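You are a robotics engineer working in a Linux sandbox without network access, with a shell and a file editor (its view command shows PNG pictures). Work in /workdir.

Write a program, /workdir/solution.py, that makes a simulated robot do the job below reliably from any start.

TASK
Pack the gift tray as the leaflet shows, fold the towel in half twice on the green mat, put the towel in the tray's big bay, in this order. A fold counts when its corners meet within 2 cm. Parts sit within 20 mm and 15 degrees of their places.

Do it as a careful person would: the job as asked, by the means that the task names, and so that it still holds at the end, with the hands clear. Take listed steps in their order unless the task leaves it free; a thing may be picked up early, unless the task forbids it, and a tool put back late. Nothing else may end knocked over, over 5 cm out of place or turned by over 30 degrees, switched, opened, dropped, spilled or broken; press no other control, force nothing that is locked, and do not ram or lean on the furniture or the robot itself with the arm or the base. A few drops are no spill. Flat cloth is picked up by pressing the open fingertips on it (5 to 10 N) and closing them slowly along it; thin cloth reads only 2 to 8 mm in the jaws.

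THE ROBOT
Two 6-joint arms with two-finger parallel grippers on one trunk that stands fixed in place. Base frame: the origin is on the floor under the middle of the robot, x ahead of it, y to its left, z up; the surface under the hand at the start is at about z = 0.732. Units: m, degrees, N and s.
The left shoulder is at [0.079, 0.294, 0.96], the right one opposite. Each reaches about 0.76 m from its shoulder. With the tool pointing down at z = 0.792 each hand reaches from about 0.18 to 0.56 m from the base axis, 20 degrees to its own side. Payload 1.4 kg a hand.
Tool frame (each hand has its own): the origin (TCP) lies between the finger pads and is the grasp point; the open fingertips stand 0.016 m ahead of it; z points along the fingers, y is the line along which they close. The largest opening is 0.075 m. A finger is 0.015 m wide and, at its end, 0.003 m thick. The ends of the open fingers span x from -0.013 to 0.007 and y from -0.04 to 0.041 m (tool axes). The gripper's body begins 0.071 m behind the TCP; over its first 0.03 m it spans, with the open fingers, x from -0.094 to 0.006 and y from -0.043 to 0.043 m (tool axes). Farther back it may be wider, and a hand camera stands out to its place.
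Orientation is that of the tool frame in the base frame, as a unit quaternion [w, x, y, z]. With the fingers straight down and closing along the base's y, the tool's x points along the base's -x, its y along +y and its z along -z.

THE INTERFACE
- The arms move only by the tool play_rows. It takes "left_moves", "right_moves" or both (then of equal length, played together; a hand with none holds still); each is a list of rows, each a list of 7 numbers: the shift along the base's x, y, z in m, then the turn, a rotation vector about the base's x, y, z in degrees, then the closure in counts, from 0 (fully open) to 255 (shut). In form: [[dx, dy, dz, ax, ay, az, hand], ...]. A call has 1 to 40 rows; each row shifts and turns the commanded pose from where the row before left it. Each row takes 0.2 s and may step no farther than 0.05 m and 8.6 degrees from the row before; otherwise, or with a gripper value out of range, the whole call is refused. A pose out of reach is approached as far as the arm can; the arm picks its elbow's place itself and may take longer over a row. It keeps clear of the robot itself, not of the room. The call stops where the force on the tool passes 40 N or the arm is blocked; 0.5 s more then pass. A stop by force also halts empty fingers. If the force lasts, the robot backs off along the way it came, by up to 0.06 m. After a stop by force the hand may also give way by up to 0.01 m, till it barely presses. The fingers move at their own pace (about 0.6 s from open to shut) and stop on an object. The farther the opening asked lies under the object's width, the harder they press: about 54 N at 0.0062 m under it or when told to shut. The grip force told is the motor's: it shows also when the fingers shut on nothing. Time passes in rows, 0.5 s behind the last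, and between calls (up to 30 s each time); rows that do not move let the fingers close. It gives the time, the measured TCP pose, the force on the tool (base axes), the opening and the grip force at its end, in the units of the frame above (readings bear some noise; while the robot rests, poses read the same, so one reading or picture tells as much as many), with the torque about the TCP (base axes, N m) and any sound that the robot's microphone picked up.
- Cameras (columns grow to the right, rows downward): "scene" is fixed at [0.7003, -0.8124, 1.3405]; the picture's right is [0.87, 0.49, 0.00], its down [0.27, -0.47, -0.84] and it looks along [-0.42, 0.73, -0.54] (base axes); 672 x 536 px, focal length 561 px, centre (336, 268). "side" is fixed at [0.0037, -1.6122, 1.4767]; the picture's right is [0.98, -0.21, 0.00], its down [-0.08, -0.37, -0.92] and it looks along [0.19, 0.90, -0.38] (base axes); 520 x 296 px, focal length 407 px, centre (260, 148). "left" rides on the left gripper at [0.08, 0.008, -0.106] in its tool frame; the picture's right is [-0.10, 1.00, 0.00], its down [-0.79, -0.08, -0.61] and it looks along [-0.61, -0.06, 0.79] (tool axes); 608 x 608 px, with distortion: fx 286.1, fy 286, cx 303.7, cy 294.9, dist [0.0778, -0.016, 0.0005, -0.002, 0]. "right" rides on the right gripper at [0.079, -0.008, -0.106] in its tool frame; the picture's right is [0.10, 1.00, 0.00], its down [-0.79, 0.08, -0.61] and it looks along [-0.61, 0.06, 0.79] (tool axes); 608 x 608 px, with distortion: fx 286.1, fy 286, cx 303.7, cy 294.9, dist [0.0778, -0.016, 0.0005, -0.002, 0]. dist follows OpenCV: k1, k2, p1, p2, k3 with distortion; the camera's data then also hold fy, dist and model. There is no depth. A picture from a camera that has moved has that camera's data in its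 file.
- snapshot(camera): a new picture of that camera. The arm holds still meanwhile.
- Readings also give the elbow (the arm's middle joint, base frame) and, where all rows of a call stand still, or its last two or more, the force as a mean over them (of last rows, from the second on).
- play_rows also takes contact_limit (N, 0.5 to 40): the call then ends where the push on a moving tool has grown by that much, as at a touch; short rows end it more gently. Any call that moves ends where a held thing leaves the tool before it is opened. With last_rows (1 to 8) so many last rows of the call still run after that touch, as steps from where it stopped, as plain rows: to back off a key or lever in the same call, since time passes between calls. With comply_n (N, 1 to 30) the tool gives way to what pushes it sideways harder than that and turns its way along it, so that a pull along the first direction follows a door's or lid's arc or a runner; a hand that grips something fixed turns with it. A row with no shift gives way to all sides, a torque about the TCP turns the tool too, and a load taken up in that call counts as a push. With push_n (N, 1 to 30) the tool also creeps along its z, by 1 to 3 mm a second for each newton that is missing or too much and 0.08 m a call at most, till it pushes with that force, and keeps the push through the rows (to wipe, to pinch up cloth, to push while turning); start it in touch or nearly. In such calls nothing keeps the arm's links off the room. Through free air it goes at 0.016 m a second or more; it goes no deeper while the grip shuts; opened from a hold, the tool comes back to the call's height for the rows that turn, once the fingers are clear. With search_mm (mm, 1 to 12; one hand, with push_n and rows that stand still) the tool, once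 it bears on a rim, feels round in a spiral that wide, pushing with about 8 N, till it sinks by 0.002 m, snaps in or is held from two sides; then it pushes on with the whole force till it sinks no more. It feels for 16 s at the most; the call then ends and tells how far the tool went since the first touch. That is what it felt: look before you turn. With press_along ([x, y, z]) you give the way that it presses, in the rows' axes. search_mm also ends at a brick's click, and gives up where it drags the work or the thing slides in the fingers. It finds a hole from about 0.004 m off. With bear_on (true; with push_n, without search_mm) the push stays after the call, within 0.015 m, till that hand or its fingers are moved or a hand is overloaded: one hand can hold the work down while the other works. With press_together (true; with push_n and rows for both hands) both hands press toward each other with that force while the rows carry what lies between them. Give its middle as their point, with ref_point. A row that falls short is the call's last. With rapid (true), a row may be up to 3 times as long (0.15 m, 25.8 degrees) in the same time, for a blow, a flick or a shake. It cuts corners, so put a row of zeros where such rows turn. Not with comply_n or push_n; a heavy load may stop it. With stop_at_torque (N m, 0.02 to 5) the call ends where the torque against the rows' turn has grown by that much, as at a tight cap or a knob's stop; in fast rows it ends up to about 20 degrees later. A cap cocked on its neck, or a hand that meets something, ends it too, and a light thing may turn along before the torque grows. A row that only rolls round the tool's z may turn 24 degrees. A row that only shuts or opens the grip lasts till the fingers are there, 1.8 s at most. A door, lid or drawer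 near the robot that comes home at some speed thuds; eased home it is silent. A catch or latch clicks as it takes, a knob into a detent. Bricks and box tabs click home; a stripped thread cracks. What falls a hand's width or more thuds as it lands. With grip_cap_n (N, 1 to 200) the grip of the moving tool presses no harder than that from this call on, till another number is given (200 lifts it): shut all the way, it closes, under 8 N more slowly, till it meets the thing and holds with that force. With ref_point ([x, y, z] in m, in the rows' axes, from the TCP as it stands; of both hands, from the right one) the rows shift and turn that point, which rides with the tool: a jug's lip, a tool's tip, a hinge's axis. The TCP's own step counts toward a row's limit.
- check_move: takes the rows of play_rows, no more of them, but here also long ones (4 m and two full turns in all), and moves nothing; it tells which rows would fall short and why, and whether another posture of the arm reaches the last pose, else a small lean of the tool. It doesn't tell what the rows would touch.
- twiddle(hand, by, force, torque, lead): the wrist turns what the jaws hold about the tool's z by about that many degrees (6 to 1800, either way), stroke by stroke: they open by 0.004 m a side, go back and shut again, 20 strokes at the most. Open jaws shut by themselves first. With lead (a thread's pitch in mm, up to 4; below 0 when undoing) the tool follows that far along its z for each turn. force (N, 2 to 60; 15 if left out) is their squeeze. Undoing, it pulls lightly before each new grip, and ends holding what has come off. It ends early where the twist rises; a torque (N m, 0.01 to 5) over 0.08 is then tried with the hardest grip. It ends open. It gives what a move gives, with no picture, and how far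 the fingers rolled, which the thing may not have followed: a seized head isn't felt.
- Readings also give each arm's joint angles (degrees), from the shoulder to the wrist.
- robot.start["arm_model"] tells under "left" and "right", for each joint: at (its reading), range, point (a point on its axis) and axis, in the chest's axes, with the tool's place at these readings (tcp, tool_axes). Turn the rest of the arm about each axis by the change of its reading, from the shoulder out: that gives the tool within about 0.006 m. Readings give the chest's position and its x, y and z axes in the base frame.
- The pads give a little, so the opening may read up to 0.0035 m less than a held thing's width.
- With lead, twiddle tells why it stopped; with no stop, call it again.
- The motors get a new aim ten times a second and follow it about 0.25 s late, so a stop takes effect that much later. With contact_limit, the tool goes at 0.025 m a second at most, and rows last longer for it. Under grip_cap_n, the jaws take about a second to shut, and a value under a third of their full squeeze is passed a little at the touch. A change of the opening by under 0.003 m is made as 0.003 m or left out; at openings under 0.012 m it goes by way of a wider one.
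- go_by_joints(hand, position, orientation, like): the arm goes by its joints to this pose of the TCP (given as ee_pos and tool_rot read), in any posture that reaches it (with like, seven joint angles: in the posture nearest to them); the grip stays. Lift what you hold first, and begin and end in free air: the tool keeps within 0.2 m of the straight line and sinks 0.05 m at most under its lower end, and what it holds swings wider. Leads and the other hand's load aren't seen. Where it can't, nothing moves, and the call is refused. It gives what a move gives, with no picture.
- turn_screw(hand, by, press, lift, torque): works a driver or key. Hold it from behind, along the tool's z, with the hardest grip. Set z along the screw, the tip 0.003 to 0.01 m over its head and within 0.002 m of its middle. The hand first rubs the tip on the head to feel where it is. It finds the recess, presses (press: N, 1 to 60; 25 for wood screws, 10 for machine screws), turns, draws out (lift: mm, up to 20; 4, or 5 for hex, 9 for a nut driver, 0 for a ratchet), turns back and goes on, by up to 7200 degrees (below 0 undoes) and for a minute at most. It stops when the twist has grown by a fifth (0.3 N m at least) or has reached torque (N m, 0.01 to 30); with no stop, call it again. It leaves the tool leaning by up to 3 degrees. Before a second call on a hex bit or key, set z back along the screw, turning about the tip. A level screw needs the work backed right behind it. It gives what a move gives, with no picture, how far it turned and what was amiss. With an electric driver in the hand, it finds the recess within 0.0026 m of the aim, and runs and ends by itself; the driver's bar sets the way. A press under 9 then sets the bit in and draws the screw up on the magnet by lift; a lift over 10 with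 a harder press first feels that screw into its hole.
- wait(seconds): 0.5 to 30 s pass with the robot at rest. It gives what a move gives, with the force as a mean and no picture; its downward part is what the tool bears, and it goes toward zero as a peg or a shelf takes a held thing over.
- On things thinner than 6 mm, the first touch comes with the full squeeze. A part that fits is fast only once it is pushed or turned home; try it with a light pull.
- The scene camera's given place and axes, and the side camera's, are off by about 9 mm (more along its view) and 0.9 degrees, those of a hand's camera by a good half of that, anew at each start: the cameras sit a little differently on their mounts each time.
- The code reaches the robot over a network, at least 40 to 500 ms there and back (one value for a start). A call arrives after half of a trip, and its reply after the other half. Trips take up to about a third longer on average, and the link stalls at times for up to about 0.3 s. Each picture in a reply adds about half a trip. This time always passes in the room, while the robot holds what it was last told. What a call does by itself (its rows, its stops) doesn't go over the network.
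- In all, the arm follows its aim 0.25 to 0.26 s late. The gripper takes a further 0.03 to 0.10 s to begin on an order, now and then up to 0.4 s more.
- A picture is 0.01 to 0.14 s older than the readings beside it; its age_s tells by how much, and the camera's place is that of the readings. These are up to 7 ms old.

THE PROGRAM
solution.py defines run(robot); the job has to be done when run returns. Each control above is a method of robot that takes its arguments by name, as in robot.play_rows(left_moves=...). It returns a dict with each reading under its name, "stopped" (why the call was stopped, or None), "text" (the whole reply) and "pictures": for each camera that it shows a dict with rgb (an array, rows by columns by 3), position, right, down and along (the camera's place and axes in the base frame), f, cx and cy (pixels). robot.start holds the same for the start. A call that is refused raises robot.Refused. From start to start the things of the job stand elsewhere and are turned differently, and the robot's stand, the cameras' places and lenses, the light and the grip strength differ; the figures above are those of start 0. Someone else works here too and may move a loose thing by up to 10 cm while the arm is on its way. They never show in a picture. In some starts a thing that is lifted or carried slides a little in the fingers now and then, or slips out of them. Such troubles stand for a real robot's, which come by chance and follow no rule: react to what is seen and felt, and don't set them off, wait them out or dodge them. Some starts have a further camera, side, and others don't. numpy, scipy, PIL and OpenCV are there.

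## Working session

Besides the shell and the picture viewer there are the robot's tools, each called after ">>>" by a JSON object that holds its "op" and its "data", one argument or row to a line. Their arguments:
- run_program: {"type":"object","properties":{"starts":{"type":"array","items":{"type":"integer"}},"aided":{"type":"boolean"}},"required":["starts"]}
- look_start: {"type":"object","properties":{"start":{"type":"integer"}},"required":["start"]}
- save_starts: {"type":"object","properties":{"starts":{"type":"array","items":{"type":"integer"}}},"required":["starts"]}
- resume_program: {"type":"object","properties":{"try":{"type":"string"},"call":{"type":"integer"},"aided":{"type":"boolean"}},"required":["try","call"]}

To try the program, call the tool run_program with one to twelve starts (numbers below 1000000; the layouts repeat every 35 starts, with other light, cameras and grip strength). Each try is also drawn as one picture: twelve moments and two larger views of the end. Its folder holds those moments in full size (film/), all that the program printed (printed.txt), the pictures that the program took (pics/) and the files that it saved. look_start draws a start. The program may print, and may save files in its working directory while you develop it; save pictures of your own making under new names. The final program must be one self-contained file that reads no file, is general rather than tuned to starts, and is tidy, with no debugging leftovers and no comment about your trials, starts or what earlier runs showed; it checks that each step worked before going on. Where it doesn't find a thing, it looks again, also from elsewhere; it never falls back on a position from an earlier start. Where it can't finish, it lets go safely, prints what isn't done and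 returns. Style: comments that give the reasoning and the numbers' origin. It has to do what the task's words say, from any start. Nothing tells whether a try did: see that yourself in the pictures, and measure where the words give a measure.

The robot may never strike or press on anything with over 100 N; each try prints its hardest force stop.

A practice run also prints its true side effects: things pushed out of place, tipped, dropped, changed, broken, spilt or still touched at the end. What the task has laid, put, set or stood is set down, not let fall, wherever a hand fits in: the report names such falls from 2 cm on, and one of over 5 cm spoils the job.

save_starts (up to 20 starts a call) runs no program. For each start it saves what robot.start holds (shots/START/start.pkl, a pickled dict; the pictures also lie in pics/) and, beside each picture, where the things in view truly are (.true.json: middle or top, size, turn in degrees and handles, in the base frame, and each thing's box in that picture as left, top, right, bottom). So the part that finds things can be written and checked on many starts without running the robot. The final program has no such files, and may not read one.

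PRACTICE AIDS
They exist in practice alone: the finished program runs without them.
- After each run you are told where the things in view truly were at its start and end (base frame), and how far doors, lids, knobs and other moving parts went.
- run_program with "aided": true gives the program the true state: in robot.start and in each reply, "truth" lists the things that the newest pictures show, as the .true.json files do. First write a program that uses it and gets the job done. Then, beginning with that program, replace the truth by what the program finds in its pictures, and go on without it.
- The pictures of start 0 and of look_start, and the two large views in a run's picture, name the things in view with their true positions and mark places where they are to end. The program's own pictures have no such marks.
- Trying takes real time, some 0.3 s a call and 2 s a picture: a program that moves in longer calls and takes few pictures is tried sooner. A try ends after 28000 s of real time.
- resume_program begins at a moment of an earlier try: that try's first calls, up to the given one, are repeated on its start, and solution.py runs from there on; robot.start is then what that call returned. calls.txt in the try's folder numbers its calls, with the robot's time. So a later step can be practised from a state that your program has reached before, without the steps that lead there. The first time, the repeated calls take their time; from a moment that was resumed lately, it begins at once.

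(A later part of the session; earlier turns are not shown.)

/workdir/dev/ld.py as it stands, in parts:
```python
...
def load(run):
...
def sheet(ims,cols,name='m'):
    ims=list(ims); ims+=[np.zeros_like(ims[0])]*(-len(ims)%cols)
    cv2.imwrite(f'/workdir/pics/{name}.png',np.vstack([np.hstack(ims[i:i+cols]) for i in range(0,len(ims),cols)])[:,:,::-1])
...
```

```bash
cd /workdir/dev && python3 - <<'E'
from rc import *
ims=[]
for run,ns in (('041_start0',(416,418,443)),('041_start11',(365,367,392))):
    d=pickle.load(open('/workdir/runs/%s/log.pkl'%run,'rb')); byn={e['n']:e for e in d['log']}
    ims+=[byn[n]['pic']['rgb'] for n in ns]
    for n in ns:
        t=[t for t in byn[n]['truth'] if t['name']=='towel']; print(n,t and t[0].get('own_corners'))
sheet(ims,3)
E
sed -n 532,590p ../runs/041_start0/out.txt | cut -c1-200 | grep "^#"
```

```text
416 [[0.206, -0.116, 0.735], [0.215, -0.102, 0.767], [0.211, -0.097, 0.776], [0.216, -0.089, 0.788]]
418 [[0.206, -0.117, 0.735], [0.215, -0.044, 0.82], [0.209, -0.038, 0.828], [0.213, -0.028, 0.838]]
443 [[0.208, -0.044, 0.811], [0.204, -0.04, 0.811], [0.204, -0.037, 0.821], [0.221, -0.039, 0.826]]
365 [[0.218, -0.11, 0.735], [0.237, -0.093, 0.754], [0.221, -0.089, 0.788], [0.236, -0.074, 0.793]]
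367 [[0.217, -0.11, 0.735], [0.238, -0.04, 0.81], [0.218, -0.029, 0.84], [0.233, -0.014, 0.844]]
392 [[0.217, -0.032, 0.801], [0.218, -0.036, 0.819], [0.209, -0.033, 0.837], [0.226, -0.014, 0.847]]
#407 t739.8 (1240+0.9) 2  r [0.2333, -0.0712, 0.809] [ 41  17 129  26  79  39] F [2.4, 1.7, -0.4] w 0.0744 0.2  
#408 t741.6 (1241+1.7) 6  r [0.2327, -0.0715, 0.7719] [ 41  23 132  16  80  39] F [-0.3, -0.6, 0.8] w 0.0744 0.0  
#409 t742.8 (1242+1.5) 3  r [0.232, -0.0724, 0.7697] [ 41  23 133  16  80  39] F [0.6, 0.6, 1.6] w 0.0744 0.1  
#410 t744.0 (1244+2.7) 3  r [0.2313, -0.0736, 0.762] [ 41  24 133  14  80  39] F [-0.8, -0.9, 0.4] w 0.0747 0.3  
#411 t745.0 (1247+3.4) 5 {'push_n': 7, 'press_along': [0, 0, -1]} r [0.2319, -0.0734, 0.7606] [ 41  25 133  14  80  39] F [-0.9, -0.5, 1.2] w 0.0744 0.4  
#412 t750.1 (1250+19.8) 18  r [0.2323, -0.0677, 0.7638] [ 41  25 133  14  78  39] F [0.1, -0.2, 2.0] w 0.0183 5.1 stopped in row 14 (right hand): the held thing left the tool; the commanded pose is no
#413 t756.1 (1270+28.4) 4 {'push_n': 7, 'press_along': [0, 0, -1]} r [0.2324, -0.0642, 0.7654] [ 41  24 133  13  77  39] F [-0.6, 0.3, 3.5] w 0.0115 34.8  
#414 t757.5 (1298+5.3) 4  r [0.2321, -0.0663, 0.7754] [ 41  22 132  16  78  39] F [3.0, 2.9, -1.8] w 0.0112 33.7  
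#415 t758.7 (1303+3.9) 3  r [0.2321, -0.0675, 0.7803] [ 41  22 132  18  78  39] F [-2.5, -2.5, -0.2] w 0.0112 34.1  
#416 snap right idx 109 (1.7)
#417 t761.4 (1309+9.6) 7  r [0.227, -0.0071, 0.8304] [ 55  22 113  39  91  52] F [-0.9, -3.1, -0.5] w 0.0099 54.0  
#418 snap right idx 110 (1.6)
#419 t764.2 (1320+11.6) 10  r [0.2344, -0.0694, 0.7672] [ 42  24 132  16  80  40] F [0.5, -0.6, 6.6] w 0.0099 53.9  
#420 t765.1 (1332+4.4) 3  r [0.2341, -0.0697, 0.7668] [ 42  24 132  15  80  40] F [0.8, 0.8, 6.8] w 0.0099 54.0  
#421 snap right idx 111 (1.6)
#422 t772.6 (1338+24.1) 4  r [0.2344, -0.0693, 0.7691] [ 42  24 132  16  80  40] F [-0.2, 1.0, 1.2] w 0.075 0.0  
#423 t774.8 (1362+4.1) 8  r [0.2306, -0.0757, 0.8265] [ 41  14 128  31  80  39] F [-0.2, 0.2, -2.1] w 0.075 0.1  
#424 t778.4 (1367+2.7) 13  r [0.2807, -0.4186, 0.9712] [-28   0 106  69  90  -3] F [-1.1, 0.9, -1.3] w 0.075 0.1  
#425 t780.8 (1370+1.9) 9  l [0.3073, 0.059, 0.8927] [33 34 85 73 78 53] F [-6.3, 5.3, -1.2] w 0.0747 0.1  
#426 snap left idx 112 (1.5)
#427 t783.8 (1373+2.1) 9  l [0.2899, 0.308, 0.9681] [ -2  -4 110  69  89  -2] F [1.5, -0.6, 1.6] w 0.0747 0.0  
#428 t786.8 (1375+2.5) 12  r [0.3095, -0.0759, 0.8945] [30 29 92 67 77 50] F [-1.9, -1.4, 0.5] w 0.075 0.0  
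#429 snap right idx 113 (1.4)
#430 t789.2 (1380+2.0) 7  r [0.2358, -0.078, 0.8076] [ 40  17 129  27  79  36] F [1.6, 0.8, -1.3] w 0.075 0.0  
#431 snap right idx 114 (1.4)
#432 t790.4 (1383+0.9) 2  r [0.2357, -0.0781, 0.8075] [ 40  17 129  27  79  36] F [2.4, 0.8, -0.6] w 0.075 0.1  
#433 t792.2 (1384+3.2) 6  r [0.237, -0.0765, 0.7709] [ 40  23 132  17  79  36] F [1.1, 0.8, 2.3] w 0.075 0.0  
#434 t793.4 (1387+1.5) 3  r [0.2352, -0.0788, 0.7683] [ 40  23 132  16  79  36] F [2.8, 1.1, 0.1] w 0.075 0.1  
#435 t794.6 (1389+2.9) 3  r [0.2345, -0.0791, 0.7615] [ 40  25 133  15  79  36] F [-1.2, -0.2, 2.1] w 0.075 0.1  
#436 t795.4 (1392+2.2) 5 {'push_n': 7, 'press_along': [0, 0, -1]} r [0.2345, -0.0791, 0.7615] [ 40  25 133  15  79  36] F [-0.6, -0.2, 0.9] w 0.075 0.0  
#437 t801.1 (1394+19.0) 18  r [0.2371, -0.0717, 0.7644] [ 40  25 132  14  78  36] F [0.3, -0.9, 1.1] w 0.022 3.9 stopped in row 13 (right hand): the held thing left the tool; the commanded pose is now
#438 t802.1 (1413+3.4) 5 {'push_n': 7, 'press_along': [0, 0, -1]} r [0.2373, -0.0705, 0.7646] [ 40  25 132  14  78  36] F [0.3, -0.1, 2.9] w 0.0167 4.8  
#439 t803.5 (1416+5.9) 4  r [0.237, -0.0707, 0.7772] [ 40  22 132  17  77  36] F [0.4, 1.9, -3.9] w 0.0102 53.4  
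#440 t804.7 (1422+4.5) 3  r [0.2367, -0.0706, 0.7803] [ 40  22 132  18  77  36] F [-1.0, 0.7, -1.7] w 0.0102 53.5  
#441 snap right idx 115 (1.8)
#442 t806.9 (1428+10.0) 7  r [0.2293, -0.0138, 0.8309] [ 54  22 113  39  91  50] F [-4.2, -5.3, 0.4] w 0.0099 52.8  
#443 snap right idx 116 (1.7)
#444 t809.5 (1440+9.8) 9  r [0.2297, -0.0139, 0.9549] [54 15 93 67 91 49] F [-0.8, -1.2, -1.8] w 0.0099 53.1  
#445 t815.5 (1450+29.9) 27  r [0.2513, -0.4061, 0.9578] [ -23  -16  123   73   83 -110] F [1.1, 0.3, 0.2] w 0.0096 51.1  
#446 t820.5 (1480+23.6) 22  r [0.3846, -0.4278, 0.7814] [ -17   34  108   46   86 -107] F [-2.5, 0.5, 0.4] w 0.0096 51.0  
#447 t822.0 (1503+6.7) 4  r [0.3817, -0.4297, 0.7814] [ -16   35  107   48   87 -106] F [-1.7, 0.4, 0.8] w 0.0096 51.4  
#448 t823.2 (1510+4.5) 3  r [0.3787, -0.4286, 0.7792] [ -16   35  107   47   87 -106] F [2.0, -0.5, 0.0] w 0.0096 50.7  
#449 snap right idx 117 (1.6)
#450 t830.4 (1516+24.0) 4  r [0.3724, -0.4278, 0.779] [ -16   35  108   48   87 -106] F [-0.1, -0.9, -1.0] w 0.0747 0.1  
#451 t832.6 (1540+6.0) 8  r [0.37, -0.4265, 0.8462] [ -16   27  102   62   87 -106] F [-3.2, 1.3, -1.5] w 0.0747 0.0  
#452 t835.2 (1547+2.6) 8  r [0.3621, -0.3558, 0.8903] [  2  21 103  62 101 -56] F [0.8, -1.1, 0.0] w 0.0747 0.0  
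#453 snap right idx 118 (1.5)
#454 t839.1 (1551+3.4) 15  r [0.2814, -0.4193, 0.9711] [-28   0 105  69  90  -3] F [2.1, -1.2, 0.4] w 0.0747 0.1  
```

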